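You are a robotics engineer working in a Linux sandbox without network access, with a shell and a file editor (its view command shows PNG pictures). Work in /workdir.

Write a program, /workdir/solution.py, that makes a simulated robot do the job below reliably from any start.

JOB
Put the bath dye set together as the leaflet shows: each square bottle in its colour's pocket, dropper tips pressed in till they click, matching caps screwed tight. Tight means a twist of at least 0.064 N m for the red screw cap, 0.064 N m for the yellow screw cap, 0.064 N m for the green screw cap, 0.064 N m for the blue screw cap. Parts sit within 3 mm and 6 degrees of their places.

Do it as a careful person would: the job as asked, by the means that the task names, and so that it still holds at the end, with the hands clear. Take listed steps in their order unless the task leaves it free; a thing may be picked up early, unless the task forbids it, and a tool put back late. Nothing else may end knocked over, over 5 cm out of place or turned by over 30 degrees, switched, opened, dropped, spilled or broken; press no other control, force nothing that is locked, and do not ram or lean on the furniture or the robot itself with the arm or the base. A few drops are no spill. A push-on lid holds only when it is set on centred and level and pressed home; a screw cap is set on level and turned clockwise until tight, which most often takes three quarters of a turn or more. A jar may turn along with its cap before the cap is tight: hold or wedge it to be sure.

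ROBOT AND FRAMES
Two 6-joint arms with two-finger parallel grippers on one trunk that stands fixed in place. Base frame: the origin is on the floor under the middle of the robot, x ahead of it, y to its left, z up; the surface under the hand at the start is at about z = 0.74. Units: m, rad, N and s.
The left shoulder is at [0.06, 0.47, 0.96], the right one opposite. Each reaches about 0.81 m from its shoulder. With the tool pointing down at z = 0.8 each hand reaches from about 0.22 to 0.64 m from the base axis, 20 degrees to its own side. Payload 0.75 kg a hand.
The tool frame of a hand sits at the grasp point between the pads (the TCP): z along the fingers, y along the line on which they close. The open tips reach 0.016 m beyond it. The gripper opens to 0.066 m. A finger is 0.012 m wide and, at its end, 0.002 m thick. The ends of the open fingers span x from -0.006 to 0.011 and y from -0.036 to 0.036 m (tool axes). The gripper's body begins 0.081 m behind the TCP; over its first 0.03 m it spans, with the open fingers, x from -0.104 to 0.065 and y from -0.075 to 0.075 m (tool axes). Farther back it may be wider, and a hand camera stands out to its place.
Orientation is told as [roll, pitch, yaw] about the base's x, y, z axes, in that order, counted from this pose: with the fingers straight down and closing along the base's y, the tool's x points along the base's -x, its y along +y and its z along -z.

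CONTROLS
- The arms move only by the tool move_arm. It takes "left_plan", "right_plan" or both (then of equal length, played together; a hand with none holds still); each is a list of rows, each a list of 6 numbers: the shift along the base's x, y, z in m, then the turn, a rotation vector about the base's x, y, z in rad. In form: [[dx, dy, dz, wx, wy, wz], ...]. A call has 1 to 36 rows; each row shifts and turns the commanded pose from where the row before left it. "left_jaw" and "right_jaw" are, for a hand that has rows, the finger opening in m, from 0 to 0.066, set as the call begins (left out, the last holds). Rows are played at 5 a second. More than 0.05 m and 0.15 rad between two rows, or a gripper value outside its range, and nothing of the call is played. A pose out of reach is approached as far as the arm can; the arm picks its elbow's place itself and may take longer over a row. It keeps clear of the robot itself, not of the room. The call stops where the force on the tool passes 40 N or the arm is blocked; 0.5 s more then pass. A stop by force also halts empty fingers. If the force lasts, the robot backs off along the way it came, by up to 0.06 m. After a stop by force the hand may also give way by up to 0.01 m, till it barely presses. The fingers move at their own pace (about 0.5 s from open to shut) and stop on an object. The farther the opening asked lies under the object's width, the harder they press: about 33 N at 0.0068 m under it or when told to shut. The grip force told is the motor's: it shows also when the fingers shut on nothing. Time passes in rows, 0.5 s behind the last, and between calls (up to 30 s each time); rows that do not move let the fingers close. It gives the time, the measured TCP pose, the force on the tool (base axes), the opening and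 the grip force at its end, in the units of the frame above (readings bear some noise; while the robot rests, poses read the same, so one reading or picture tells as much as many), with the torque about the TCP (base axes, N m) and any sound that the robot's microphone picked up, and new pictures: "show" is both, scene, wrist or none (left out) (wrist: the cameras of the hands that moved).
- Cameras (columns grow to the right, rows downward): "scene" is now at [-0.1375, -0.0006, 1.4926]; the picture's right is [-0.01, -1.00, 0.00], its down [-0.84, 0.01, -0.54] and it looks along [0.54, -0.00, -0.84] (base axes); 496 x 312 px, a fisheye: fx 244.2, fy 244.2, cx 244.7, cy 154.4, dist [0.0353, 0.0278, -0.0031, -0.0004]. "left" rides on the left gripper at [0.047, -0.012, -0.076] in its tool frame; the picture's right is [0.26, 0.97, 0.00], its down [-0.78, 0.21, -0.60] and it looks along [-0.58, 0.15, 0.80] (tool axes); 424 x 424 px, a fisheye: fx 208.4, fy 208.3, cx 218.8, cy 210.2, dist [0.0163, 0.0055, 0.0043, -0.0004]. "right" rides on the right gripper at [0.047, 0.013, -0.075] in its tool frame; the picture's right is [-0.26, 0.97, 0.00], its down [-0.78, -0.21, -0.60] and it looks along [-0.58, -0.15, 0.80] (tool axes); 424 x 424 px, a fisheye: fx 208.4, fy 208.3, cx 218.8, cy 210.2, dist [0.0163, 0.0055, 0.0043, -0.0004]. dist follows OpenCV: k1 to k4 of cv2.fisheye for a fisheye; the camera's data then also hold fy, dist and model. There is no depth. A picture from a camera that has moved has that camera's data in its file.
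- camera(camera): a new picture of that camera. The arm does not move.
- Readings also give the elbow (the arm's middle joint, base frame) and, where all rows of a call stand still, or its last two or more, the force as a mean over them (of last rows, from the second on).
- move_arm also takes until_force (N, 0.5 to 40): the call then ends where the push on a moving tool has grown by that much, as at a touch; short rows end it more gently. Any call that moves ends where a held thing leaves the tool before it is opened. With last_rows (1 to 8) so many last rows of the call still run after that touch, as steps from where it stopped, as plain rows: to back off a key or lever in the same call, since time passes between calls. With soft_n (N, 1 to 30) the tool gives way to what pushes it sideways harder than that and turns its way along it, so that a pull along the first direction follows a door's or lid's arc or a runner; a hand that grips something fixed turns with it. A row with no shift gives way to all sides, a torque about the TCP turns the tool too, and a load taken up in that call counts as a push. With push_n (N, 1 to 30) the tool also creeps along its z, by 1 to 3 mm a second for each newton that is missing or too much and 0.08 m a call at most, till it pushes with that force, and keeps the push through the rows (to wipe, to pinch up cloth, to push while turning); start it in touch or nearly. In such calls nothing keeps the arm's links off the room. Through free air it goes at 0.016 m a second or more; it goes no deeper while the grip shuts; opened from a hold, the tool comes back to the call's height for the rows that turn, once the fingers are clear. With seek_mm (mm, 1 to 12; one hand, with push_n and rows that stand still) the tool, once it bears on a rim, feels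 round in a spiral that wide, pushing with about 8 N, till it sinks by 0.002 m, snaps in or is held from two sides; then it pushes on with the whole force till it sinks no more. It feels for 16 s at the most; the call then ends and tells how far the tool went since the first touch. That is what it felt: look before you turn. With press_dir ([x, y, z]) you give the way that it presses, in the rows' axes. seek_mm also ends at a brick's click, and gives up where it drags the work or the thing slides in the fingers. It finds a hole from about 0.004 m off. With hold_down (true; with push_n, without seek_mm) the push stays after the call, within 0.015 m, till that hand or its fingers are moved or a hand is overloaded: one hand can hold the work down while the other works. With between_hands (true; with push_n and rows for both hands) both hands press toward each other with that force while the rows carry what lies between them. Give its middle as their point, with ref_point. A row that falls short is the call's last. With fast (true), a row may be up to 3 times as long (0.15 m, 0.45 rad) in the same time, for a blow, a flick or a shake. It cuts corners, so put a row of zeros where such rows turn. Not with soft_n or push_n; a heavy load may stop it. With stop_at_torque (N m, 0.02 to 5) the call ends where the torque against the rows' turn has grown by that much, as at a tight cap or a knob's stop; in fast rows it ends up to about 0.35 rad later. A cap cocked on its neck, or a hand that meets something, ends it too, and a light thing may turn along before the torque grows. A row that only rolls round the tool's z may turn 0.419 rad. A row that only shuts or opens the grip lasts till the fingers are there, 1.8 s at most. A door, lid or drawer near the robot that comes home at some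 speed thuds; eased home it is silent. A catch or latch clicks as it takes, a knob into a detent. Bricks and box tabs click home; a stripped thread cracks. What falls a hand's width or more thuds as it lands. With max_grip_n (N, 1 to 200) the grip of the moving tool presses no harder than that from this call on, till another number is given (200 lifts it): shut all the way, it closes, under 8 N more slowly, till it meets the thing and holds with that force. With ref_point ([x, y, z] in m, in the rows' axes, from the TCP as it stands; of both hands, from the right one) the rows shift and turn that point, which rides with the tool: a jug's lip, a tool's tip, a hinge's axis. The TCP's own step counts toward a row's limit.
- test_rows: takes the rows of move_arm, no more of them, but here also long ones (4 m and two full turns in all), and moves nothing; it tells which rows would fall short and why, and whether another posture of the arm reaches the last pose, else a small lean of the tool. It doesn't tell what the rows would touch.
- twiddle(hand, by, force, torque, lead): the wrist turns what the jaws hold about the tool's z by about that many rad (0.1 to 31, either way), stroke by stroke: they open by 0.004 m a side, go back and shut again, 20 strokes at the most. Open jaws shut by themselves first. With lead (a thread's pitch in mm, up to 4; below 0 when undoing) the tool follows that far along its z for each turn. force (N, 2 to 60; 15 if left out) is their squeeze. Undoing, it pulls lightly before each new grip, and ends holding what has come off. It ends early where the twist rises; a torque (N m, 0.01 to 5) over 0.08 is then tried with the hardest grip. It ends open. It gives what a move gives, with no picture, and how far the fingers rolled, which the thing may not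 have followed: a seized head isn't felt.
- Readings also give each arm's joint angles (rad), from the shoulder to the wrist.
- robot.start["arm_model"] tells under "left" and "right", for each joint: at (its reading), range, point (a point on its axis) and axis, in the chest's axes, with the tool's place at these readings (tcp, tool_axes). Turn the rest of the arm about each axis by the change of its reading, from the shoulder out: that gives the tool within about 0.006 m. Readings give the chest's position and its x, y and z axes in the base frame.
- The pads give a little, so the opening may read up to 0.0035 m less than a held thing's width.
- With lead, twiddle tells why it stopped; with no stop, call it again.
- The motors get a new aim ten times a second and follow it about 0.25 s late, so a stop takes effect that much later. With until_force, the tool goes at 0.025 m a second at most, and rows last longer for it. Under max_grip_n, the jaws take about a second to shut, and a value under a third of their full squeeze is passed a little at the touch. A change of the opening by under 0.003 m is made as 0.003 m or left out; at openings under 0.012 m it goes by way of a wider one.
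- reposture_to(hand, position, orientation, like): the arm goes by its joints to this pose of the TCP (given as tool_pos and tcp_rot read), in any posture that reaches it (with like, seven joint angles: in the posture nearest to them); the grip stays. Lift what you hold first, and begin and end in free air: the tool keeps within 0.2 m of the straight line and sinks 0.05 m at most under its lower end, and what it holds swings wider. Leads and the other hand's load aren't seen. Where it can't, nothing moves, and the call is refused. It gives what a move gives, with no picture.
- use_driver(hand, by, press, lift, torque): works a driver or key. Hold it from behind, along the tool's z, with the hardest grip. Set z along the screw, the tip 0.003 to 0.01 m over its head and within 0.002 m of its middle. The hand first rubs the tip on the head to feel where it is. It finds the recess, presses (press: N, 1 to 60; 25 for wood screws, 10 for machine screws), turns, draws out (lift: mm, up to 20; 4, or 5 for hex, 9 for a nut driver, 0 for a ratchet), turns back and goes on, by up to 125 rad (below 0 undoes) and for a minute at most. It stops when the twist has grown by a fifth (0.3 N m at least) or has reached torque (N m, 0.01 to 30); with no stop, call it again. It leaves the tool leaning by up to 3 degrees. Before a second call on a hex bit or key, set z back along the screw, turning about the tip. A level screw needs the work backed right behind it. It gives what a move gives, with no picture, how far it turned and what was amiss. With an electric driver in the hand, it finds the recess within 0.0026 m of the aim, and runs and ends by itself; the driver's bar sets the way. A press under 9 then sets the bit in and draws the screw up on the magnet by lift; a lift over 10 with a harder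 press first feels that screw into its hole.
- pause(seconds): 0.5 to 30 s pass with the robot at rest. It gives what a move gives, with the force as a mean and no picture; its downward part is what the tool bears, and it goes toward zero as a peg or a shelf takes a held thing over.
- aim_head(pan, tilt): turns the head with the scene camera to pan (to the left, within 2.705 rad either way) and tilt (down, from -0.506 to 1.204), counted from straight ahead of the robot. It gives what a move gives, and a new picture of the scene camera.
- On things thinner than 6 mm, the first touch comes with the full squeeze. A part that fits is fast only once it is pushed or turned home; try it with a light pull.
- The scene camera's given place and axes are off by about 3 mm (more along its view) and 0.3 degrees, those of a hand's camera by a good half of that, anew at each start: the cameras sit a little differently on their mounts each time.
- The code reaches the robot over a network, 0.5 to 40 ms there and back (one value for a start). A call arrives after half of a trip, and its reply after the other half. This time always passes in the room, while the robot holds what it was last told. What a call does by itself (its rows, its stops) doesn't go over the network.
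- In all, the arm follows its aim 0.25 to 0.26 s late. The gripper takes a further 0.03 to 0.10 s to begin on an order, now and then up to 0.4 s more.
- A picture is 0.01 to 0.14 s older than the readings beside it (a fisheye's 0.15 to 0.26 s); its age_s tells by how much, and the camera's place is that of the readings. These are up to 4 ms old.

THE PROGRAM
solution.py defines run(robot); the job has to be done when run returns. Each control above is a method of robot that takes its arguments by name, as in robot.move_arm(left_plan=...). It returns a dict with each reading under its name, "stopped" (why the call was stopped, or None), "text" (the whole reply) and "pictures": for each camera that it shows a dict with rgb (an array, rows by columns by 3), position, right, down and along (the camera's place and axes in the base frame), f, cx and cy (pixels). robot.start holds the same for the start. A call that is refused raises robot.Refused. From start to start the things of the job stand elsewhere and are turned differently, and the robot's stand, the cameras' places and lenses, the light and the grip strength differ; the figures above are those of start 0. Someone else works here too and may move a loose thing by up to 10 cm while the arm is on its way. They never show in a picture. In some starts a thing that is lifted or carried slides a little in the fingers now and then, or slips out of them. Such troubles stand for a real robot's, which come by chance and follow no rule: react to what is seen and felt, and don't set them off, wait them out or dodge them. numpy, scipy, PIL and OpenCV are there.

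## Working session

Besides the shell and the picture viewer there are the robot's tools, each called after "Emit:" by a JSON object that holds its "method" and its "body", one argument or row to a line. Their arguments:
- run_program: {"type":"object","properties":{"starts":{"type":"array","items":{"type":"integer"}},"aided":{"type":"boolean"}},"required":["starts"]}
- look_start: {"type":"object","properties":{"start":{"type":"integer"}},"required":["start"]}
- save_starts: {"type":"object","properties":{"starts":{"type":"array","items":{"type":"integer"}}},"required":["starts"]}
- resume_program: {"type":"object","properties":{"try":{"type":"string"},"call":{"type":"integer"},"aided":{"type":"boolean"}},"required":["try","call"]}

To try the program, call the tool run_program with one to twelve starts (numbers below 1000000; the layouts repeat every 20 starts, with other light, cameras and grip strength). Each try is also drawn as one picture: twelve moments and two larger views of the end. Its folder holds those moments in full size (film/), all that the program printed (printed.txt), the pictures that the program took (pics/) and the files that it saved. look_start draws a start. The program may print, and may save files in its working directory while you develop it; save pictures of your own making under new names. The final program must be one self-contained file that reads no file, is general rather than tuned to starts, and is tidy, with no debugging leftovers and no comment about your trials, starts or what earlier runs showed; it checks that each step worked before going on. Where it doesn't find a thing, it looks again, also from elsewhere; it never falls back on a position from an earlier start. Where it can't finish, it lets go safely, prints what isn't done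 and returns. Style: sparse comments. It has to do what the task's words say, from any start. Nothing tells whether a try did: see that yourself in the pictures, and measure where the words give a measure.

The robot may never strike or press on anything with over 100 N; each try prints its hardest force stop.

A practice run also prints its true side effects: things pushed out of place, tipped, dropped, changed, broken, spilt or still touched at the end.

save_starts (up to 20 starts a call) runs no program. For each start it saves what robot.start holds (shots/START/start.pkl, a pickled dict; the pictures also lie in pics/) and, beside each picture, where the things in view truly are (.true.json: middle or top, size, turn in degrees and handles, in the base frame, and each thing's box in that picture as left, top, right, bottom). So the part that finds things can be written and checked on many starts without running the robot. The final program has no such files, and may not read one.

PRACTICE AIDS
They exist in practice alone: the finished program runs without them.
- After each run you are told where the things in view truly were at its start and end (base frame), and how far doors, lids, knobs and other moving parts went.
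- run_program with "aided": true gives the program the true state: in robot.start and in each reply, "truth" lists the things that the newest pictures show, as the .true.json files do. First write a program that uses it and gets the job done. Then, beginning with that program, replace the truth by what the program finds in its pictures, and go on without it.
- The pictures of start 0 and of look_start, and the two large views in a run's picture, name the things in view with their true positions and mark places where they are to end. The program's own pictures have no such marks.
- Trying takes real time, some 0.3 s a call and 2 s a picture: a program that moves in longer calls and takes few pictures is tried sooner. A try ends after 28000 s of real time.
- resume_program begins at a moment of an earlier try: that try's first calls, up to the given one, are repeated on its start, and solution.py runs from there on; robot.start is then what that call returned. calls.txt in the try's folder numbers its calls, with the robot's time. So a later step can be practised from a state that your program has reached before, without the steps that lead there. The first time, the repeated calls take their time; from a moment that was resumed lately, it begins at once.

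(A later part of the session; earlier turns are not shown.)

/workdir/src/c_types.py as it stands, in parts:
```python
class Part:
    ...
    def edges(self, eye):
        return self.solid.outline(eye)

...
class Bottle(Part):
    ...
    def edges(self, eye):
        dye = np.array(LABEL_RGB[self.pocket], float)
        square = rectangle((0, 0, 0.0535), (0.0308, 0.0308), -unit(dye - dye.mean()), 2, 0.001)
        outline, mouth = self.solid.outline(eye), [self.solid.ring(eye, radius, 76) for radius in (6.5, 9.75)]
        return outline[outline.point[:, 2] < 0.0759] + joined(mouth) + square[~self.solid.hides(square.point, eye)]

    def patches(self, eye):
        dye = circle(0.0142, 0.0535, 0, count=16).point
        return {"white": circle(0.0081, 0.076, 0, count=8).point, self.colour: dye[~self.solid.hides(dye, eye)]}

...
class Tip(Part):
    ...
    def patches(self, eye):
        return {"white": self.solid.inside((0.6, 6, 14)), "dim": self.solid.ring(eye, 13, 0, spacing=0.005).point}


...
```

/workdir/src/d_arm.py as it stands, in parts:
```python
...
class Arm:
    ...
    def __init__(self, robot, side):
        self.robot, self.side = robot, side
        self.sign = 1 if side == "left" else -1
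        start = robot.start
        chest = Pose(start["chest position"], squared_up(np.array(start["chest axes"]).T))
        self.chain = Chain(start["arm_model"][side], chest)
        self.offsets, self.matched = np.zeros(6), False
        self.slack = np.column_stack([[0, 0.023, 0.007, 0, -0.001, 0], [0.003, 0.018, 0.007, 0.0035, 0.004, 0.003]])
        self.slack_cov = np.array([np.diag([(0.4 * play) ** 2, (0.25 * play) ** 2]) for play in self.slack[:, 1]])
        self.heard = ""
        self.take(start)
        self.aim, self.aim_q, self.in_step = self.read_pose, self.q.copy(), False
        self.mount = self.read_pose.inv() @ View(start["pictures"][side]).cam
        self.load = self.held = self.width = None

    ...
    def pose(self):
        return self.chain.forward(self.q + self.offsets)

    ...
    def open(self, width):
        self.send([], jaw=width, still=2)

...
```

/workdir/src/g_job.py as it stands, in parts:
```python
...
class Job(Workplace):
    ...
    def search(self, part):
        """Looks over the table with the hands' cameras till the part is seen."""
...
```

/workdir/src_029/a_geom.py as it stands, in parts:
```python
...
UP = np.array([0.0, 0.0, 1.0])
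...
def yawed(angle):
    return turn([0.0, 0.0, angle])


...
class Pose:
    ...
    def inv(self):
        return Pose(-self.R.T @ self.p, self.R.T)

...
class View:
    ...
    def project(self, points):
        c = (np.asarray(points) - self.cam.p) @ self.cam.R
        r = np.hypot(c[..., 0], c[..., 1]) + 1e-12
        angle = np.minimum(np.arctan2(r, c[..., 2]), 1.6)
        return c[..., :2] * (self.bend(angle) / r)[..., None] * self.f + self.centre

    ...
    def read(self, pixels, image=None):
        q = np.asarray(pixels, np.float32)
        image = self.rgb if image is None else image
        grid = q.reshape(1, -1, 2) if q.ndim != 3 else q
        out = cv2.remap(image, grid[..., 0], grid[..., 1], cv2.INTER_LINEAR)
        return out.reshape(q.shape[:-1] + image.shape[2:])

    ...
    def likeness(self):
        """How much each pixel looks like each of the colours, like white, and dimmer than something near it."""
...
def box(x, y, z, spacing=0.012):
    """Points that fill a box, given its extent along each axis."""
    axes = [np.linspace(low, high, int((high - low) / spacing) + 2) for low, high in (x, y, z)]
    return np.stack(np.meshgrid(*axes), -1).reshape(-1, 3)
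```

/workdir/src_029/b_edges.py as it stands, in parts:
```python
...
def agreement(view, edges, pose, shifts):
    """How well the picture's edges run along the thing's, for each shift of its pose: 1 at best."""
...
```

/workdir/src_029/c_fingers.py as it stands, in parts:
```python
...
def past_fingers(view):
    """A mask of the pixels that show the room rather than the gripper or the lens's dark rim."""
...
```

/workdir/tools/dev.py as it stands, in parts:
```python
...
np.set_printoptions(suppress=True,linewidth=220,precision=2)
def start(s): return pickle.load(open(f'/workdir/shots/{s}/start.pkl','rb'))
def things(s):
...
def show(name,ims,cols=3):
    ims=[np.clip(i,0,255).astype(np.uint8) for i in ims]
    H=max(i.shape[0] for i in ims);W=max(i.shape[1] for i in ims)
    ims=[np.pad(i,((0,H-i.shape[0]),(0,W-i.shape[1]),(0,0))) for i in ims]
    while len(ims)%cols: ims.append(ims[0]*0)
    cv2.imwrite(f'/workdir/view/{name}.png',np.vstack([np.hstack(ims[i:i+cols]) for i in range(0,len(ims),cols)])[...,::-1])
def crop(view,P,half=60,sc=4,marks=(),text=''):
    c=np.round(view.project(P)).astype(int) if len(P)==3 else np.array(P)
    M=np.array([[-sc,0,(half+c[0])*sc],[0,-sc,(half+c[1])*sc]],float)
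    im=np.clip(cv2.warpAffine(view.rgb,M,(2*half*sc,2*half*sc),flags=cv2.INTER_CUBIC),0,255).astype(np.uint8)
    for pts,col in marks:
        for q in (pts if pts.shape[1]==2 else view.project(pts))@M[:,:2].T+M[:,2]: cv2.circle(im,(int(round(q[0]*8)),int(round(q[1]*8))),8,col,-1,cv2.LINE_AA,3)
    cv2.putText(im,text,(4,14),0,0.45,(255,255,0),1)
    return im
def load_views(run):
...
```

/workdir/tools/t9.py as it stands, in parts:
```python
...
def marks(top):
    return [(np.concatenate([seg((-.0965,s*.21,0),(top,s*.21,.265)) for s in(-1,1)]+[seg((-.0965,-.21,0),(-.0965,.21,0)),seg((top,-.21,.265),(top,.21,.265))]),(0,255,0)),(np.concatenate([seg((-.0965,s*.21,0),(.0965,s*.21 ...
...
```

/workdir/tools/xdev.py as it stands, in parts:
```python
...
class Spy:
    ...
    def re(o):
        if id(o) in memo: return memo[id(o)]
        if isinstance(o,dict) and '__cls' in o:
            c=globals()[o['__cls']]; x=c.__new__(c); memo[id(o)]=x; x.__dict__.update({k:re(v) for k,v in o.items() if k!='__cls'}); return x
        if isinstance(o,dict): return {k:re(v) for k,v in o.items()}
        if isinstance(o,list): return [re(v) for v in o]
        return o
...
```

View /workdir/view/f.png

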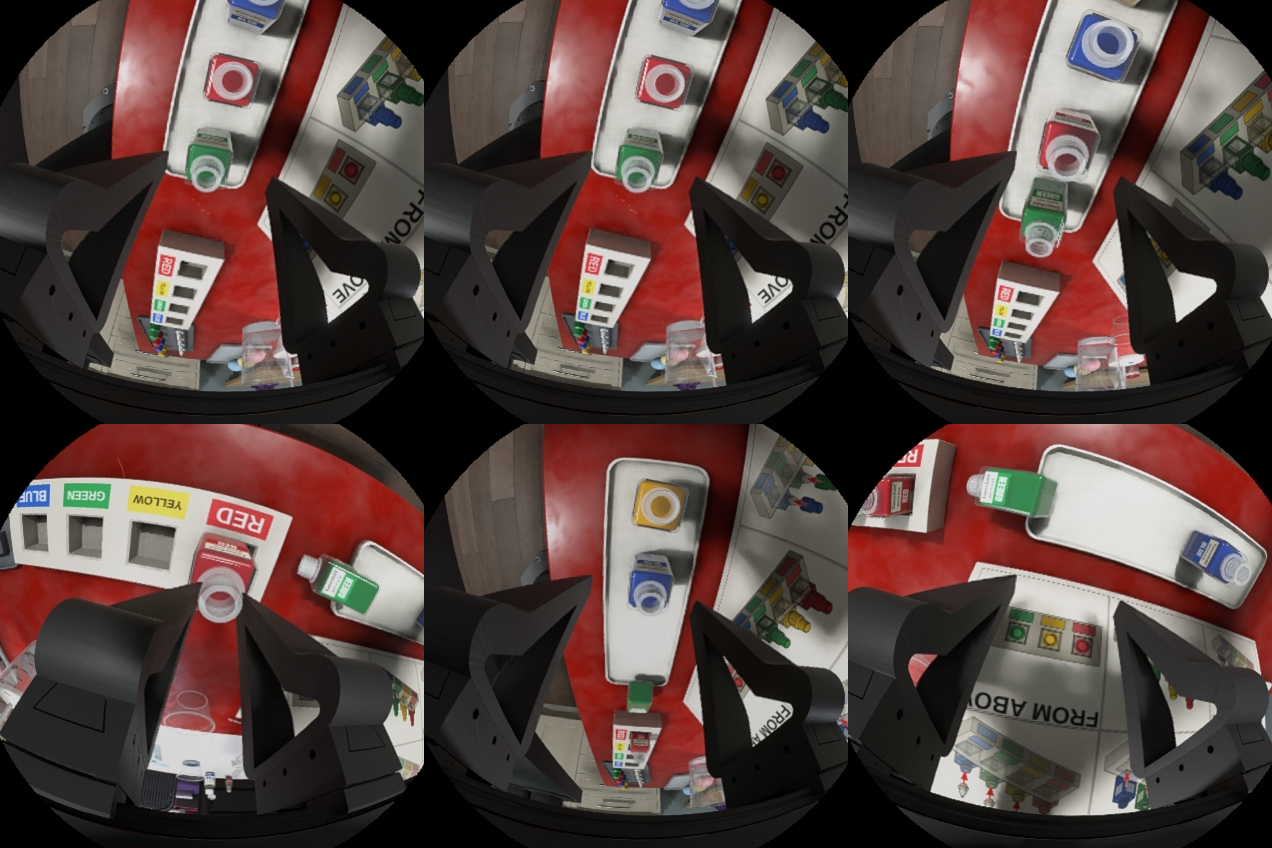

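```bash
cd /workdir && cat > tools/slides.py <<'E'
import re,glob,sys
for f in sorted(glob.glob('/workdir/runs/0*_start*/printed.txt')):
    run=f.split('/')[-2]
    if int(run[:3])<int(sys.argv[1]): continue
    cur=None;out=[];n=0
    for ln in open(f):
        m=re.search(r'== (pick|place|put_down) (\w+) (.*?) (\[|None)',ln)
        if m:
            if m.group(1)=='pick': cur=m.group(3); n+=1; first=True
        m=re.search(r'^\[(\d+) .*held \[\s*([-\d.]+)\s+([-\d.]+)\s+([-\d.]+)\s*\] \[\s*([-\d.]+)\s+([-\d.]+)\s+([-\d.]+)',ln)
        if m and cur:
            z=float(m.group(4)); nom=58.5 if cur.endswith('bottle') and 'tip' not in cur else 19 if 'tip' in cur else 27
            if abs(z-nom)>4 or abs(float(m.group(6)))>3: out.append(f"{m.group(1)}:{cur[:18]}:{z-nom:+.0f}mm/{float(m.group(6)):.0f}deg")
        if 'slipped' in ln: out.append(ln.strip())
    print(run,n,out)
E
python3 tools/slides.py 24 | cut -c1-400
```

```text
024_start7 11 []
025_start0 20 []
025_start13 0 []
026_start1 6 []
026_start10 2 []
026_start12 6 []
026_start13 6 ['167:green bottle:-4mm/-0deg']
026_start15 1 []
026_start16 4 []
026_start17 6 []
026_start2 8 []
026_start3 5 []
026_start4 6 []
026_start5 4 ['230:green bottle:+4mm/-0deg']
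026_start9 7 []
027_start10 0 []
027_start13 0 []
028_start1 22 []
028_start10 24 ['105:yellow bottle:-1mm/-17deg', '205:green bottle:+6mm/0deg', '253:blue bottle:-1mm/-17deg']
028_start12 20 []
028_start13 3 []
028_start2 17 []
028_start3 18 ['394:dropper tip of the:+7mm/-0deg']
028_start5 18 []
028_start9 16 []
029_start1 21 ['333:dropper tip of the:-4mm/0deg', '336:dropper tip of the:-4mm/0deg']
029_start10 18 ['111:yellow bottle:+2mm/-17deg', '227:blue bottle:+6mm/-17deg', '251:blue bottle:+9mm/-1deg', '254:blue bottle:+9mm/-1deg', '359:dropper tip of the:-5mm/0deg']
029_start12 19 []
029_start13 0 []
029_start16 18 []
029_start5 19 []
029_start7 16 []
029_start8 2 ['108:yellow bottle:-3mm/17deg', '114:yellow bottle:-4mm/17deg', '120:yellow bottle:-4mm/18deg', '126:yellow bottle:-4mm/18deg', '132:yellow bottle:-4mm/18deg', '138:yellow bottle:-4mm/18deg', '144:yellow bottle:-4mm/18deg', '150:yellow bottle:-4mm/18deg']
029_start9 19 []
030_start11 19 []
030_start13 19 []
030_start14 2 []
030_start15 19 []
030_start17 4 ['85:red bottle:+19mm/-1deg', '90:red bottle:+22mm/-0deg']
030_start18 21 []
030_start25 18 []
030_start4 22 []
030_start6 20 []
030_start8 23 ['107:yellow bottle:-2mm/17deg', '220:blue bottle:-3mm/-17deg']
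```

```bash
cd /workdir && grep -vE "step foot|start foot|bear " runs/030_start14/printed.txt | cut -c1-230 | sed -n 1,140p | grep -vE "noted \[\('(green|blue)" | sed -n 1,150p
```

```text
[5 6.1]    match 0.77 [437. 131. 774.] yaw -90.0
[5 6.1]    v0 fit find_stand 491/534 at [436.56 131.33 774.29] moved [-0.44  0.33  0.29] [ 0.17 -0.03  0.51]
[5 6.1]    v0 fit __init__ 111/122 at [422.07 273.77 740.  ] moved [ 0.07 -0.23  0.  ] [ 0.    0.   -0.25]
[8 14.4]    v1 fit fit_mount 107/112 at [ 0.74 -0.02 -0.76] moved [ 0.74 -0.02 -0.76] [-0.02 -0.03  0.03]
[8 14.4]    match 0.48 [430.65 122.28 774.  ] yaw -89.5
[8 14.4]    v1 fit calibrate 263/534 at [430.38 124.93 780.19] moved [-0.26  2.65  6.19] [-1.5  -4.54  0.69]
[11 17.5]    v2 fit fit_mount 104/112 at [ 0.02  0.02 -0.25] moved [ 0.02  0.02 -0.25] [-0. -0.  0.]
[11 17.5]    match 0.42 [433.11 182.3  774.  ] yaw -89.5
[11 17.5]    v2 fit calibrate 184/467 at [431.21 186.39 776.12] moved [-1.9   4.09  2.12] [-1.88 -2.96  0.82]
[14 22.1]    v3 fit fit_mount 107/112 at [ 0.04  0.01 -0.19] moved [ 0.04  0.01 -0.19] [-0.    0.01  0.01]
[14 22.1]    match 0.42 [422.27 125.9  774.  ] yaw -80.5
[14 22.1]    v3 fit calibrate 72/457 at [420.85 123.94 771.79] moved [-1.41 -1.95 -2.21] [-0.45 -2.06 -0.8 ]
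[16 26.1]    match 0.77 [437. 131. 774.] yaw -90.0
[16 26.1]    v4 fit find_stand 489/534 at [436.61 131.36 774.26] moved [-0.39  0.36  0.26] [ 0.17 -0.03  0.52]
[19 34.3]    v5 fit fit_mount 104/112 at [-0.14  0.02  0.98] moved [-0.14  0.02  0.98] [-0.    0.   -0.02]
[19 34.3]    match 0.54 [430.7  122.31 774.  ] yaw -89.5
[19 34.3]    v5 fit calibrate 361/534 at [432.38 124.99 773.78] moved [ 1.68  2.68 -0.22] [-1.65  0.53  0.64]
[19 34.3] left offsets [ 0.22  0.11 -0.12 -1.7   0.49 -0.15] stand [435.5  132.95 773.98] yaw -89.5 misfit 0.5
[22 37.5]    v6 fit fit_mount 102/112 at [ 0.02  0.05 -0.18] moved [ 0.02  0.05 -0.18] [-0.01  0.    0.  ]
[22 37.5]    v6 fit calibrate 242/468 at [434.82 132.58 776.39] moved [-0.68 -0.37  2.42] [-0.08 -2.99 -0.01]
[22 37.5] left offsets [ 0.16  0.18 -0.11 -1.51  0.8  -0.07] stand [433.47 133.68 773.95] yaw -89.3 misfit 2.3
[25 42.2]    v7 fit fit_mount 105/112 at [ 0.08  0.01 -0.4 ] moved [ 0.08  0.01 -0.4 ] [ 0.01  0.   -0.01]
[25 42.2]    v7 fit calibrate 292/491 at [432.67 133.37 775.42] moved [-0.81 -0.32  1.47] [ 0.13 -3.85 -0.07]
[25 42.2] left offsets [-0.1   0.18 -0.06 -1.08  1.06 -0.5 ] stand [432.01 134.79 773.87] yaw -89.4 misfit 2.8
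[28 46.2]    v8 fit fit_mount 106/112 at [ 0.02 -0.05 -0.07] moved [ 0.02 -0.05 -0.07] [-0.    0.01 -0.  ]
[28 46.2]    v8 fit calibrate 280/534 at [432.09 134.86 774.43] moved [0.08 0.07 0.56] [ 0.02 -1.19  0.12]
[28 46.2] left offsets [-0.09  0.16  0.01 -1.04  1.08 -0.45] stand [431.47 134.92 773.79] yaw -89.3 misfit 2.7
[30 50.4]    match 0.77 [437. 131. 774.] yaw -90.0
[30 50.4]    v9 fit find_stand 488/534 at [436.57 131.31 774.27] moved [-0.43  0.31  0.27] [ 0.19 -0.03  0.55]
[33 60.0]    v10 fit fit_mount 106/112 at [ 0.78  1.04 -1.75] moved [ 0.78  1.04 -1.75] [ 0.03  0.03 -0.03]
[33 60.0]    match 0.72 [427.28 134.22 774.  ] yaw -95.4
[33 60.0]    v10 fit calibrate 448/499 at [427.51 131.87 780.28] moved [ 0.23 -2.36  6.28] [3.5  6.02 1.19]
[33 60.0] right offsets [ 1.85  0.28 -0.01 -5.29 -1.18 -3.48] stand [435.17 129.71 774.02] yaw -89.3 misfit 2.1
[36 62.6]    v11 fit fit_mount 109/112 at [ 0.04 -0.   -0.13] moved [ 0.04 -0.   -0.13] [ 0.01  0.03 -0.01]
[36 62.6]    v11 fit calibrate 471/491 at [435.17 129.41 773.9 ] moved [ 0.   -0.3  -0.11] [ 0.03  0.23 -0.03]
[36 62.6] right offsets [ 1.84  0.21  0.08 -5.29 -1.2  -3.66] stand [435.27 129.34 774.06] yaw -89.2 misfit 2.1
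[39 67.5]    v12 fit fit_mount 111/112 at [ 0.04 -0.03 -0.07] moved [ 0.04 -0.03 -0.07] [ 0.02  0.04 -0.02]
[39 67.5]    v12 fit calibrate 440/503 at [435.91 129.07 773.94] moved [ 0.64 -0.28 -0.13] [-0.15 -0.23  0.02]
[39 67.5] right offsets [ 1.97  0.21  0.06 -5.43 -1.14 -3.12] stand [434.75 129.87 774.09] yaw -89.5 misfit 2.3
[42 72.0]    v13 fit fit_mount 111/112 at [ 0.02 -0.01 -0.01] moved [ 0.02 -0.01 -0.01] [ 0.01  0.04 -0.  ]
[42 72.0]    v13 fit calibrate 464/534 at [434.3  129.53 773.81] moved [-0.44 -0.34 -0.28] [-0.01  0.24  0.06]
[42 72.0] right offsets [ 1.91  0.33 -0.23 -5.32 -0.95 -3.33] stand [434.94 129.77 774.23] yaw -89.4 misfit 2.2
[44 77.7]    match 0.78 [431. 134. 774.] yaw -90.0
[44 77.7]    v14 fit find_stand 483/534 at [433.28 133.72 774.27] moved [ 2.28 -0.28  0.27] [ 0.18 -0.03  0.54]
[44 77.7] SNAP red bottle
[44 77.7] == slide [434.36 131.16 774.  ] yaw -89.5 [[434.36 137.04 774.  ]
 [410.59 137.04 774.  ]]
[47 87.0]    v15 fit sight_stand 258/449 at [432.6  135.27 772.99] moved [-1.76  4.11 -1.01] [0.2  0.32 0.33]
[50 90.2]    v16 fit sight_stand 212/392 at [433.17 135.39 772.98] moved [ 0.57  0.13 -0.02] [0.   0.17 0.02]
[55 94.2]    settled left p [444.59 135.48 795.73] err [ 0.64 -0.14  0.82] [-0.31 -0.1   0.22] F [0.8, -0.9, -3.9] Mz -0.02 gap 47.0 g 0.1
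[57 97.2]    shut left p [441.61 136.36 772.69] F [-0.8, 1.3, 5.8] Mz -0.02 gap 26.2 g 32.9
[61 100.9]    dragged left p [443.5  137.08 773.2 ] err [ 0.61 -1.83 -1.59] [ 0.11  0.07 -0.28] F [0.8, 1.8, -7.5] Mz -0.06 gap 26.2 g 33.0
[66 106.5]    dragged left p [419.4  139.82 773.11] err [ 0.29  0.91 -1.68] [0.73 0.43 0.77] F [-6.5, 14.3, 6.0] Mz -0.08 gap 26.2 g 32.8
[68 108.4]    open left p [419.71 140.12 773.12] F [4.0, -2.9, -1.7] Mz 0.01 gap 45.1 g 0.1
[71 114.3]    match 0.79 [410. 134. 774.] yaw -90.0
[71 114.3]    v17 fit find_stand 496/534 at [412.26 135.51 774.14] moved [2.26 1.51 0.14] [0.09 0.03 0.92]
[71 114.3]    pulled [412.26 135.51 774.  ] yaw -89.1 dye stand [0.413, 0.134, 0.757] y-89 t0; bottle tray [0.312, 0.425, 0.745] y-83 t0; cap tray [0.345, -0.205, 0.748] y-92 t0; drying tray [0.582, -0.325, 0.747] y-90 t0
[71 114.3] SNAP red bottle
[74 121.2]       scan bottle red 0.18 [(0.61, [311.0, 392.0]), (0.38, [370.0, 291.0])]
[74 121.2]       scan bottle yellow 0.18 [(0.52, [294.0, 523.0])]
[74 121.2]       scan bottle green 0.18 [(0.6, [319.0, 328.0])]
[74 121.2]       scan bottle blue 0.18 [(0.65, [302.0, 457.0]), (0.31, [447.0, 309.0])]
[74 121.2]    noted [('red bottle', [311.0, 392.0]), ('yellow bottle', [294.0, 523.0]), ('green bottle', [319.0, 328.0]), ('blue bottle', [302.0, 457.0])]
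[74 121.2] == pick left red bottle [311.34 392.45 744.  ] yaw 10.0
[75 127.8]    open left p [400.78 439.61 944.57] F [-2.2, 0.2, 0.3] Mz 0.03 gap 52.1 g 0.0
[78 132.2]       scan bottle red 0.018 [(0.67, [311.0, 396.0])]
[78 132.2]    v19 fit sight 134/307 at [310.65 395.89 743.85] moved [-0.69 -0.45 -0.15] [-0.25  0.38 -1.53]
[78 132.2]       in tool [ 50.86   0.63 125.04] red stock bottle [0.316, 0.393, 0.782] y-80 t0
[79 134.1]    settled left p [313.65 392.41 845.67] err [ 1.92 -0.26  1.82] [ 0.11  0.05 -0.28] F [0.0, -0.1, 2.1] Mz 0.06 gap 52.1 g 0.0
[81 135.1]       scan bottle red 0.005 [(0.67, [311.0, 397.0])]
[81 135.1]    v20 fit sight 111/261 at [310.87 395.7  743.16] moved [ 0.22 -0.19 -0.7 ] [-0.08  0.23 -0.46]
[81 135.1]       in tool [  3.35  -1.34 100.64] 
[85 139.2]    lowered left 0.2 left p [313.97 391.52 801.83] err [ 2.05 -0.95  0.17] [-0.17 -0.74 -0.05] F [-0.3, 0.4, 3.0] Mz -0.02 gap 52.1 g 0.0
[86 140.7]    shut left p [313.9  392.06 801.54] F [-2.1, 0.5, 4.2] Mz -0.03 gap 34.3 g 33.3
[87 142.3] == place left red bottle [310.87 395.7  743.16] yaw -72.0
[90 147.3]    v21 fit sight_load 65/184 at [415.85 228.65 784.87] moved [ 0.17  0.32 -0.48] [-0.07  0.09 -0.01]
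[90 147.3]    v21 fit sight_load 87/186 at [415.71 228.8  785.16] moved [ 0.03  0.47 -0.19] [-0.11  0.1  -0.  ]
[90 147.3]       held [ 5.33  0.   58.61] [0. 0. 0.] | red stock bottle [0.419, 0.223, 0.824] y-4 t1
[90 147.3]    v21 fit sight_stand 185/349 at [409.91 139.26 774.16] moved [-2.35  3.76  0.16] [-0.33 -0.37  0.41]
[90 147.3]       off centre [0. 0.]
[92 149.3]    settled left p [419.72 233.5  840.33] err [-0.43  0.58 -0.97] [-0.43  0.31 -0.01] F [5.1, -3.3, -2.9] Mz -0.04 gap 33.6 g 33.5
[94 150.3]    v22 fit sight_load 84/186 at [414.33 233.14 782.  ] moved [ 0.18  0.43 -0.51] [-0.1   0.05 -0.  ]
[94 150.3]    v22 fit sight_load 89/187 at [414.2  233.26 782.35] moved [ 0.04  0.56 -0.17] [-0.12  0.   -0.  ]
[94 150.3]       held [ 5.33  0.   58.61] [0. 0. 0.] | red stock bottle [0.417, 0.228, 0.821] y-3 t2
[94 150.3]    v22 fit sight_stand 183/332 at [410.19 139.73 773.44] moved [ 0.27  0.47 -0.72] [ 0.03 -0.28  0.01]
[94 150.3]       off centre [0. 0.]
[95 151.5]    settled left p [418.96 234.11 838.45] err [-1.13  0.75 -1.21] [ 0.02  0.21 -0.31] F [1.0, -0.1, 1.1] Mz -0.01 gap 33.6 g 33.0
[108 160.9]    lowered left 4.8 left p [422.97 233.12 807.45] err [ 2.46 -0.04  4.78] [-0.02  0.28  0.15] F [-2.3, 2.5, 12.4] Mz -0.05 gap 33.4 g 33.0
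[110 162.8]    open left p [423.19 232.32 807.54] F [2.8, -2.0, -0.3] Mz -0.04 gap 47.3 g 0.1
[111 164.3] SNAP yellow bottle
[111 164.3] == pick left yellow bottle [293.79 522.78 744.  ] yaw 10.0
[116 170.1]       scan bottle yellow 0.018 [(0.33, [294.0, 524.0])]
[116 170.1]       scan bottle yellow 0.14 [(0.33, [294.0, 524.0])]
Trying again: the yellow bottle is not where it was.
[118 172.7]    open left p [301.22 475.08 868.9 ] F [2.0, 0.6, -0.9] Mz -0.02 gap 64.3 g 0.0
[119 174.1] SNAP yellow bottle
[122 178.3]       scan bottle yellow 0.18 []
[125 181.4]       scan bottle yellow 0.18 [(0.4, [294.0, 523.0])]
[128 185.1]       scan bottle yellow 0.18 []
[131 188.8]       scan bottle yellow 0.18 [(0.5, [294.0, 524.0])]
[134 192.6]       scan bottle yellow 0.18 []
[137 197.4]       scan bottle yellow 0.18 []
[140 200.9]       scan bottle yellow 0.18 []
[143 204.7]       scan bottle yellow 0.18 []
[146 208.9]       scan bottle yellow 0.18 []
[149 213.7]       scan bottle yellow 0.18 []
[152 218.3]       scan bottle yellow 0.18 []
[155 221.4]       scan bottle yellow 0.18 []
[158 224.6]       scan bottle yellow 0.18 []
[161 228.7]       scan bottle yellow 0.18 []
[164 232.0]       scan bottle yellow 0.18 []
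[167 235.2]       scan bottle yellow 0.18 []
[171 244.0]       scan bottle yellow 0.18 []
[174 247.3]       scan bottle yellow 0.18 []
[177 250.5]       scan bottle yellow 0.18 []
[180 254.6]       scan bottle yellow 0.18 []
[183 258.1]       scan bottle yellow 0.18 []
[186 261.2]       scan bottle yellow 0.18 []
```

```bash
cd /workdir && cat > tools/k41.py <<'E'
exec(open('/workdir/tools/dev.py').read())
V,_=load_views('030_start14')
show('f',[V[i].rgb for i in (1,10,18,19,23,25)],3)
E
python3 tools/k41.py
```

```text
(no output)
```

View /workdir/view/f.png

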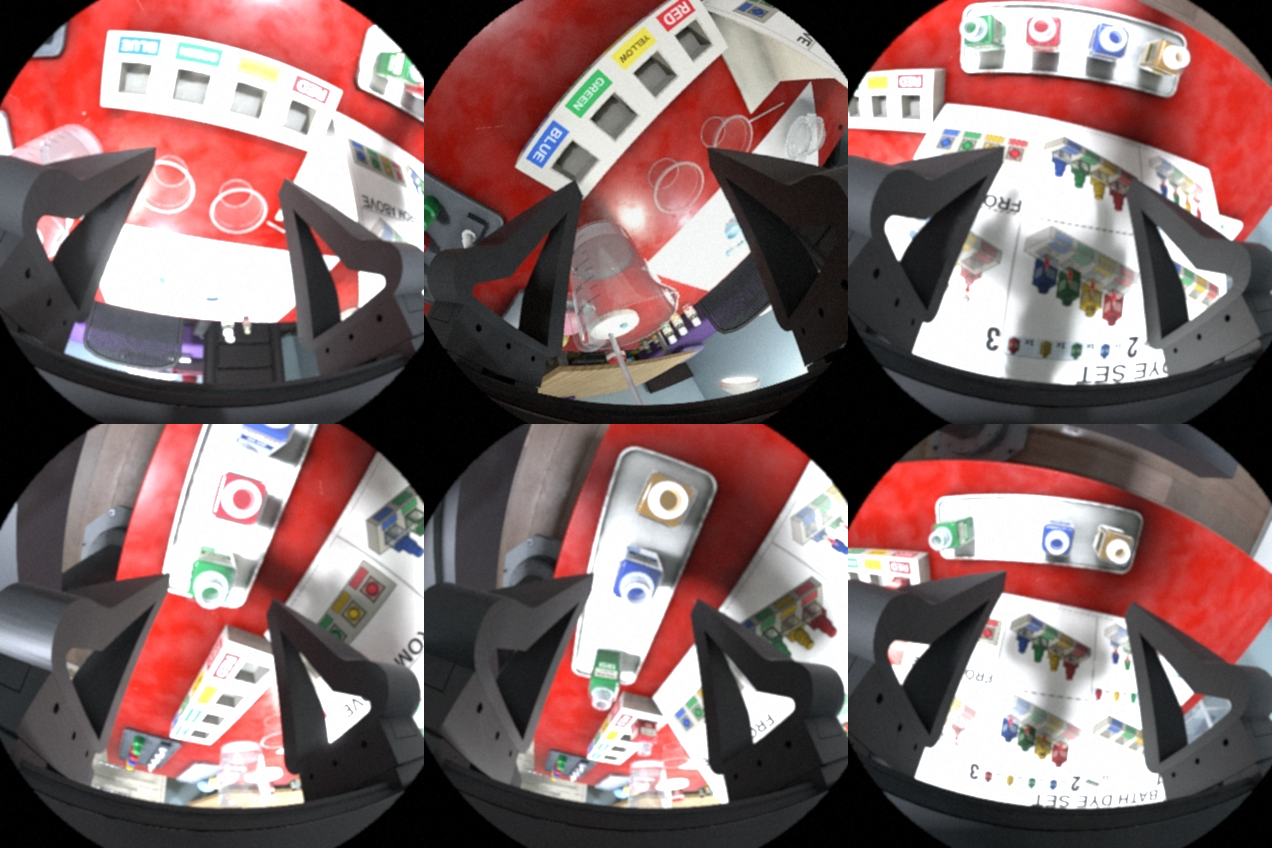

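Emit:
{"method": "save_starts", "body": {
  "starts": [20,21,22,23,24,26,27,28,29,30,31,32,33,34,35,36,37,38,39,40]
}}

```text
shots/20: start.pkl, pics/000_scene.true.json, pics/000_right.true.json, pics/000_left.true.json
shots/21: start.pkl, pics/000_scene.true.json, pics/000_right.true.json, pics/000_left.true.json
shots/22: start.pkl, pics/000_scene.true.json, pics/000_right.true.json, pics/000_left.true.json
shots/23: start.pkl, pics/000_scene.true.json, pics/000_right.true.json, pics/000_left.true.json
shots/24: start.pkl, pics/000_scene.true.json, pics/000_right.true.json, pics/000_left.true.json
shots/26: start.pkl, pics/000_scene.true.json, pics/000_right.true.json, pics/000_left.true.json
shots/27: start.pkl, pics/000_scene.true.json, pics/000_right.true.json, pics/000_left.true.json
shots/28: start.pkl, pics/000_scene.true.json, pics/000_right.true.json, pics/000_left.true.json
shots/29: start.pkl, pics/000_scene.true.json, pics/000_right.true.json, pics/000_left.true.json
shots/30: start.pkl, pics/000_scene.true.json, pics/000_right.true.json, pics/000_left.true.json
shots/31: start.pkl, pics/000_scene.true.json, pics/000_right.true.json, pics/000_left.true.json
shots/32: start.pkl, pics/000_scene.true.json, pics/000_right.true.json, pics/000_left.true.json
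shots/33: start.pkl, pics/000_scene.true.json, pics/000_right.true.json, pics/000_left.true.json
shots/34: start.pkl, pics/000_scene.true.json, pics/000_right.true.json, pics/000_left.true.json
shots/35: start.pkl, pics/000_scene.true.json, pics/000_right.true.json, pics/000_left.true.json
shots/36: start.pkl, pics/000_scene.true.json, pics/000_right.true.json, pics/000_left.true.json
shots/37: start.pkl, pics/000_scene.true.json, pics/000_right.true.json, pics/000_left.true.json
shots/38: start.pkl, pics/000_scene.true.json, pics/000_right.true.json, pics/000_left.true.json
shots/39: start.pkl, pics/000_scene.true.json, pics/000_right.true.json, pics/000_left.true.json
shots/40: start.pkl, pics/000_scene.true.json, pics/000_right.true.json, pics/000_left.true.json
```

```bash
cd /workdir && ls shots | tr '\n' ' '; cat shots/14/pics/000_left.json; df -h /workdir | tail -1
```

```text
0 1 10 11 12 13 14 15 16 17 18 19 2 20 21 22 23 24 26 27 28 29 3 30 31 32 33 34 35 36 37 38 39 4 40 5 6 7 8 9 {"position": [0.287, 0.1069, 1.1024], "right": [-0.2546, 0.967, 0.0111], "down": [0.7802, 0.1985, 0.5932], "along": [0.5714, 0.1597, -0.805], "f": 208.4, "cx": 218.8, "cy": 210.2, "fy": 208.3, "dist": [0.0163, 0.0055, 0.0043, -0.0004], "model": "fisheye", "age_s": 0.182}/dev/vda        252G  6.8G   75G   9% /
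```

```bash
cd /workdir && cat > tools/k42.py <<'E'
exec(open('/workdir/tools/dev.py').read())
S=sorted(int(d) for d in os.listdir('/workdir/shots'))
for cam in ('left','right','scene'):
    ims=[]
    for s in S:
        im=np.array(start(s)['pictures'][cam]['rgb']); 
        im=cv2.resize(im,None,fx=0.45,fy=0.45,interpolation=cv2.INTER_AREA); cv2.putText(im,str(s),(2,14),0,0.5,(255,255,0),1); ims.append(im)
    show('cams_'+cam,ims,8 if cam!='scene' else 7)
E
python3 tools/k42.py
```

```text
(no output)
```

View /workdir/view/cams_left.png

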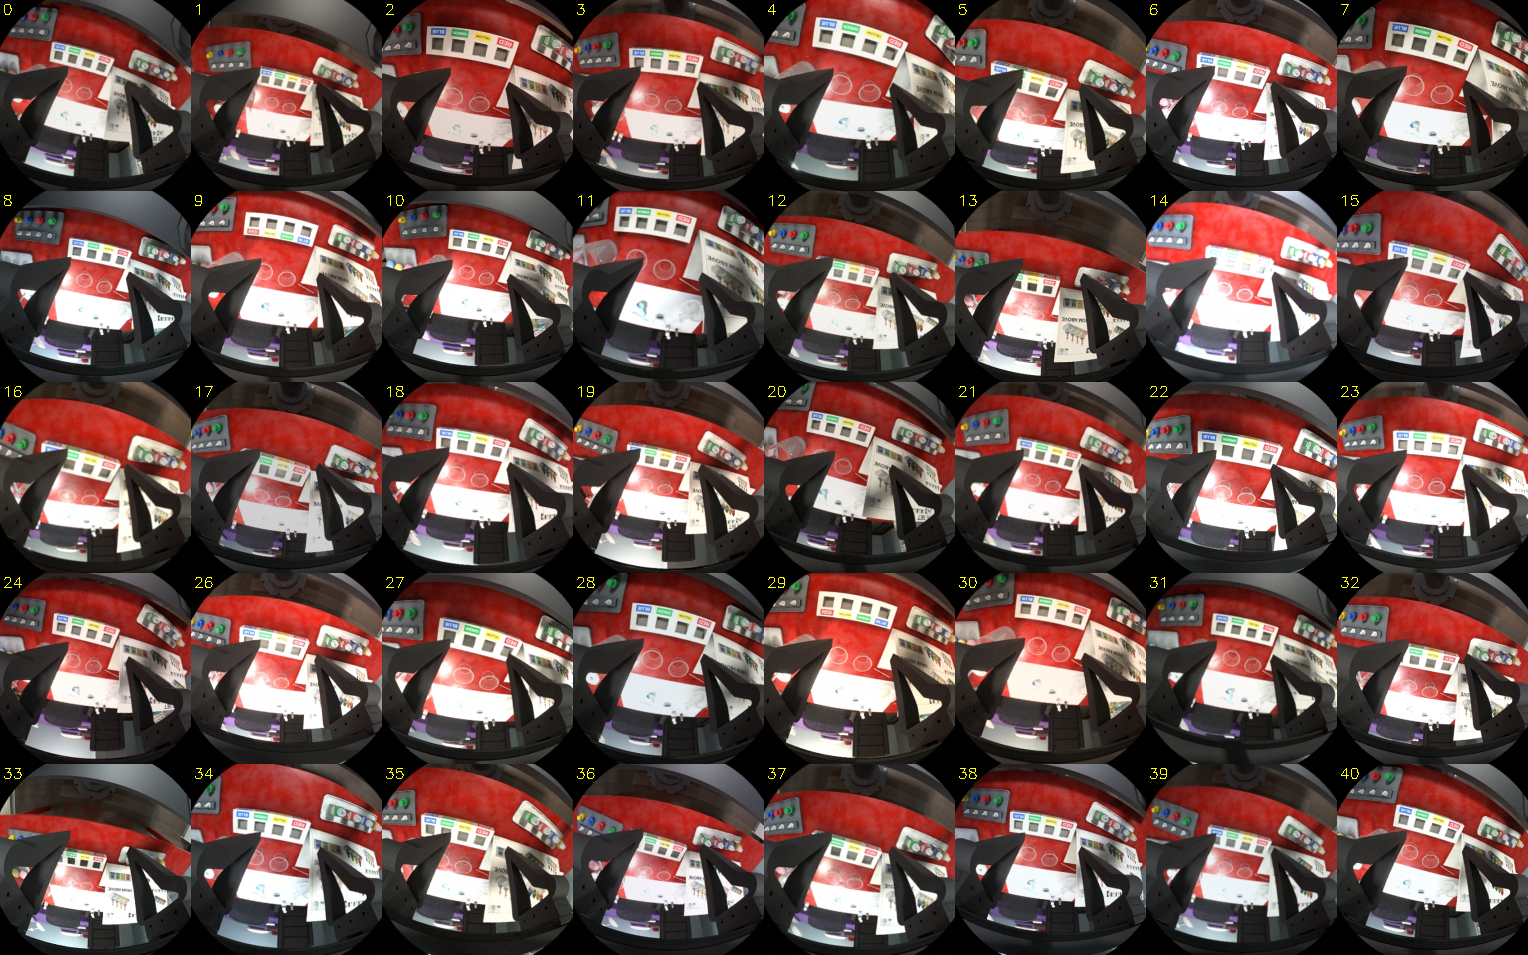

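View /workdir/view/cams_right.png

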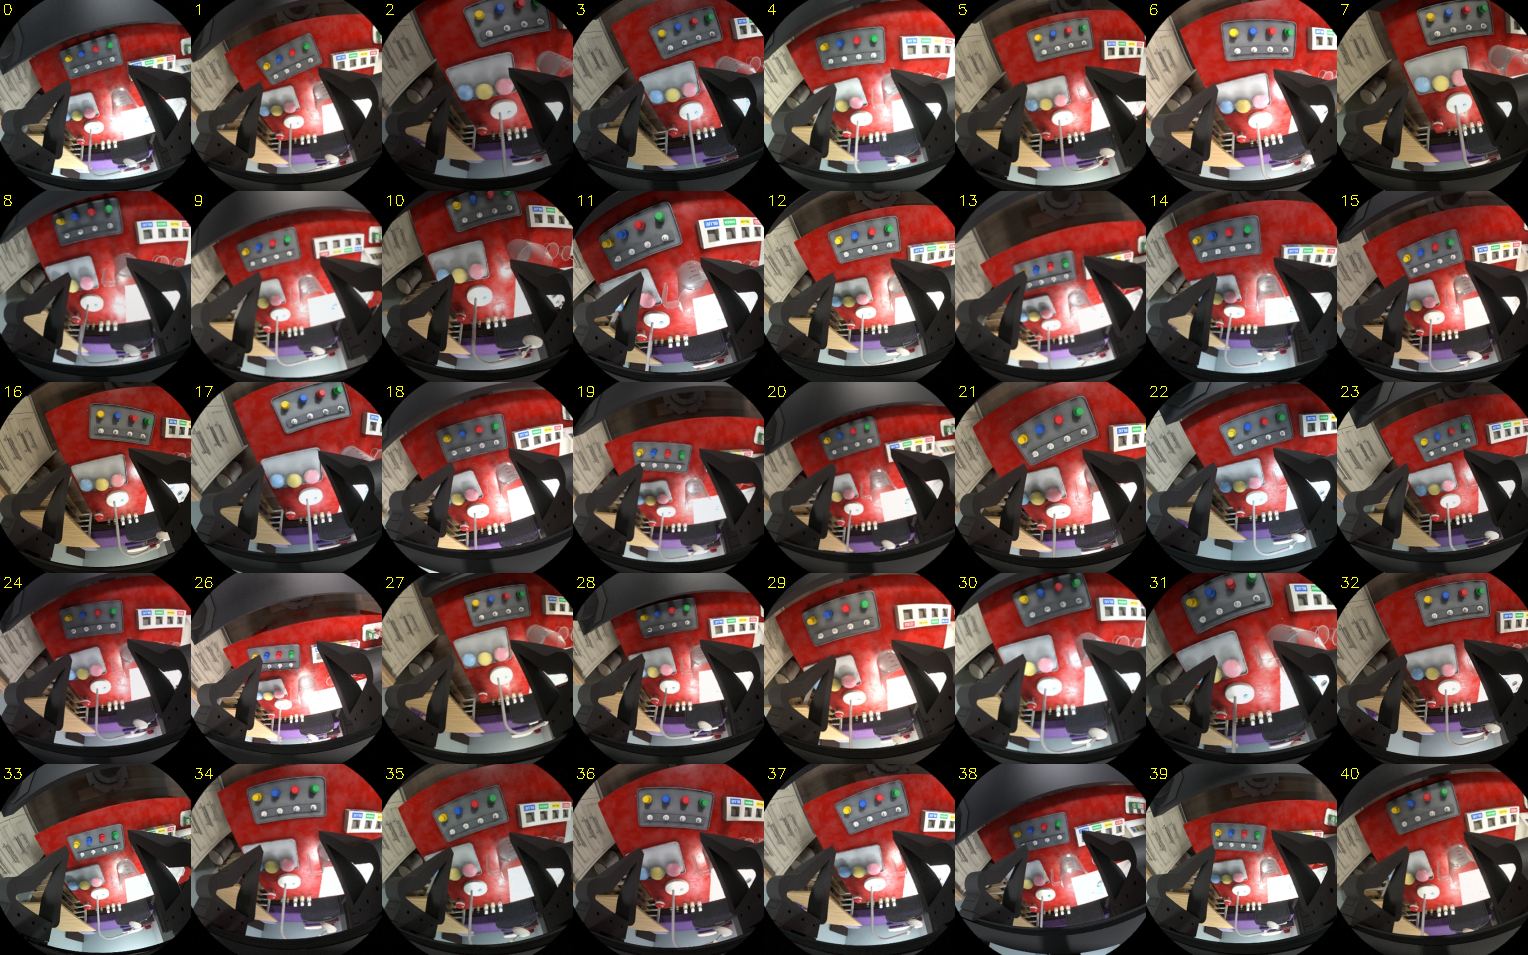

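View /workdir/view/cams_scene.png

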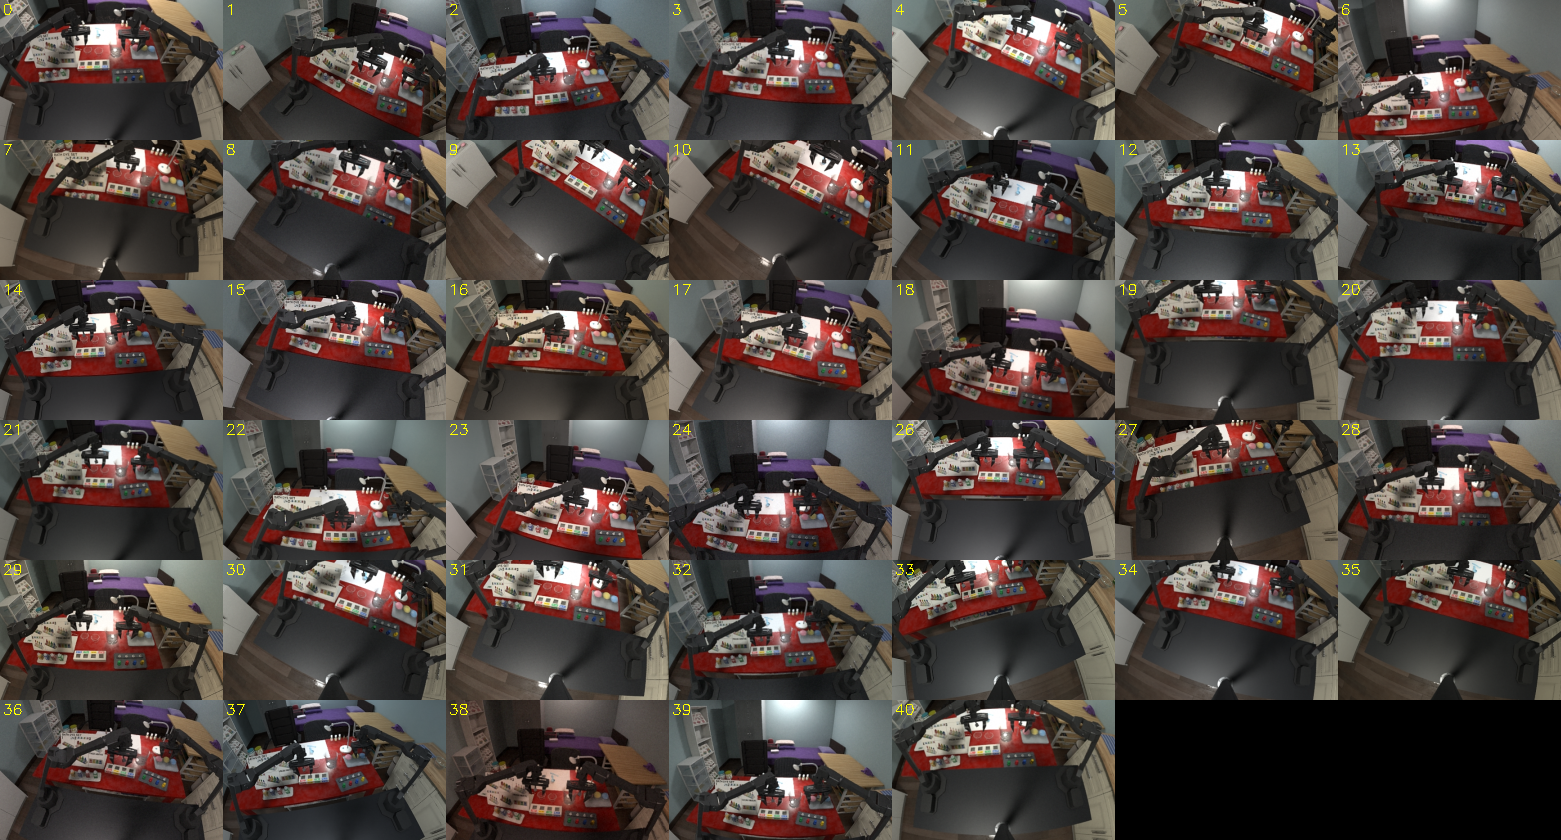

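```bash
cd /workdir && cat > tools/k43.py <<'E'
exec(open('/workdir/tools/dev.py').read())
V,_=load_views('030_start14')
ims=[]
for i,col,xy in ((18,'yellow',(294,523.5)),(23,'yellow',(294,524)),(25,'yellow',(294,523.5)),(27,'yellow',(294,524)),(19,'red',(310.7,395.9)),(20,'red',(310.9,395.7)),(18,'green',(319,328)),(23,'blue',(302,458))):
    v=V[i]; v.free=past_fingers(v); part=Bottle(col); pose=Pose((xy[0]/1e3,xy[1]/1e3,0.744),yawed(np.radians(10)))
    eye=pose.inv()(v.cam.p); marks=[]
    for c,pts in part.patches(eye).items():
        px=v.project(pose(pts)); rgb=v.read(px,v.smooth); hsv=cv2.cvtColor(rgb[None],cv2.COLOR_RGB2HSV)[0]
        print(i,col,c,'like %.2f'%v.read(px,v.likeness[c]).mean(),'hue',np.round(hsv[:,0]).astype(int),'sat',np.round(hsv[:,1],2))
        marks.append((pose(pts),(255,0,255)))
    e=part.edges(eye); print('  agree',agreement(v,e,pose,box((-.002,.002),(-.002,.002),(0,0),0.0005)).max())
    ims.append(crop(v,pose.p+0.06*UP,35,5,marks+[(pose(e.point)[::2],(0,255,255))],str(i)))
show('f',ims,4)
E
python3 tools/k43.py
```

```text
18 yellow white like 1.00 hue [ 62 339 352 345 212  50  38  34] sat [0.   0.03 0.06 0.04 0.   0.01 0.02 0.03]
18 yellow yellow like 0.61 hue [35 35 36 39 37 35 36 37 36] sat [0.35 0.32 0.32 0.26 0.29 0.31 0.32 0.45 0.39]
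  agree 0.6528747864624458
23 yellow white like 1.00 hue [ 57  56  55  70 153  34  10  59] sat [0.01 0.02 0.01 0.   0.   0.   0.   0.  ]
23 yellow yellow like 0.35 hue [36 34 36 36 36 34 35 37 35 35 35 35] sat [0.03 0.08 0.27 0.35 0.12 0.1  0.29 0.48 0.36 0.28 0.33 0.2 ]
  agree 0.7113133896081569
25 yellow white like 1.00 hue [217 208 205 345  40  35  36 222] sat [0.02 0.02 0.02 0.   0.03 0.03 0.02 0.  ]
25 yellow yellow like 0.34 hue [35 36 35 36 37 35 36 35 34 25] sat [0.11 0.18 0.24 0.34 0.38 0.31 0.29 0.35 0.23 0.02]
  agree 0.7437074270725704
27 yellow white like 1.00 hue [ 46 326 349 318 200  83  42  33] sat [0.01 0.01 0.06 0.01 0.01 0.01 0.03 0.06]
27 yellow yellow like 0.52 hue [36 37 35 39 39 37 35 36 37 36] sat [0.38 0.43 0.27 0.13 0.24 0.26 0.27 0.28 0.46 0.39]
  agree 0.6391316870038289
19 red white like 1.00 hue [ 30 346 294  26 244 195 341 325] sat [0. 0. 0. 0. 0. 0. 0. 0.]
19 red red like 0.66 hue [350 350 351 350 331 345 329 350 351 351 351 352] sat [0.27 0.27 0.39 0.47 0.03 0.03 0.02 0.5  0.48 0.39 0.39 0.35]
  agree 0.6805559942930545
20 red white like 1.00 hue [ 24 315 318  43  42  30  81 153] sat [0.   0.02 0.02 0.   0.   0.   0.   0.  ]
20 red red like 0.91 hue [345 353 353 353 354 353 352 354 353] sat [0.2  0.44 0.53 0.58 0.62 0.61 0.53 0.49 0.54]
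  agree 0.6584861689703848
18 green white like 1.00 hue [166 170 171 179 195 330 343 212] sat [0.03 0.04 0.04 0.   0.   0.   0.01 0.  ]
18 green green like 0.97 hue [148 147 145 144 144 147 149 147 152 149] sat [0.24 0.35 0.45 0.39 0.35 0.35 0.34 0.34 0.2  0.28]
  agree 0.6446642253009789
23 blue white like 0.98 hue [195 226 227 197 226 144 175  31] sat [0.01 0.27 0.32 0.01 0.13 0.   0.   0.  ]
23 blue blue like 0.85 hue [211 216 224 226 227 227 228 228 226 227] sat [0.06 0.14 0.26 0.42 0.55 0.59 0.57 0.4  0.28 0.51]
  agree 0.5835752241541884
```

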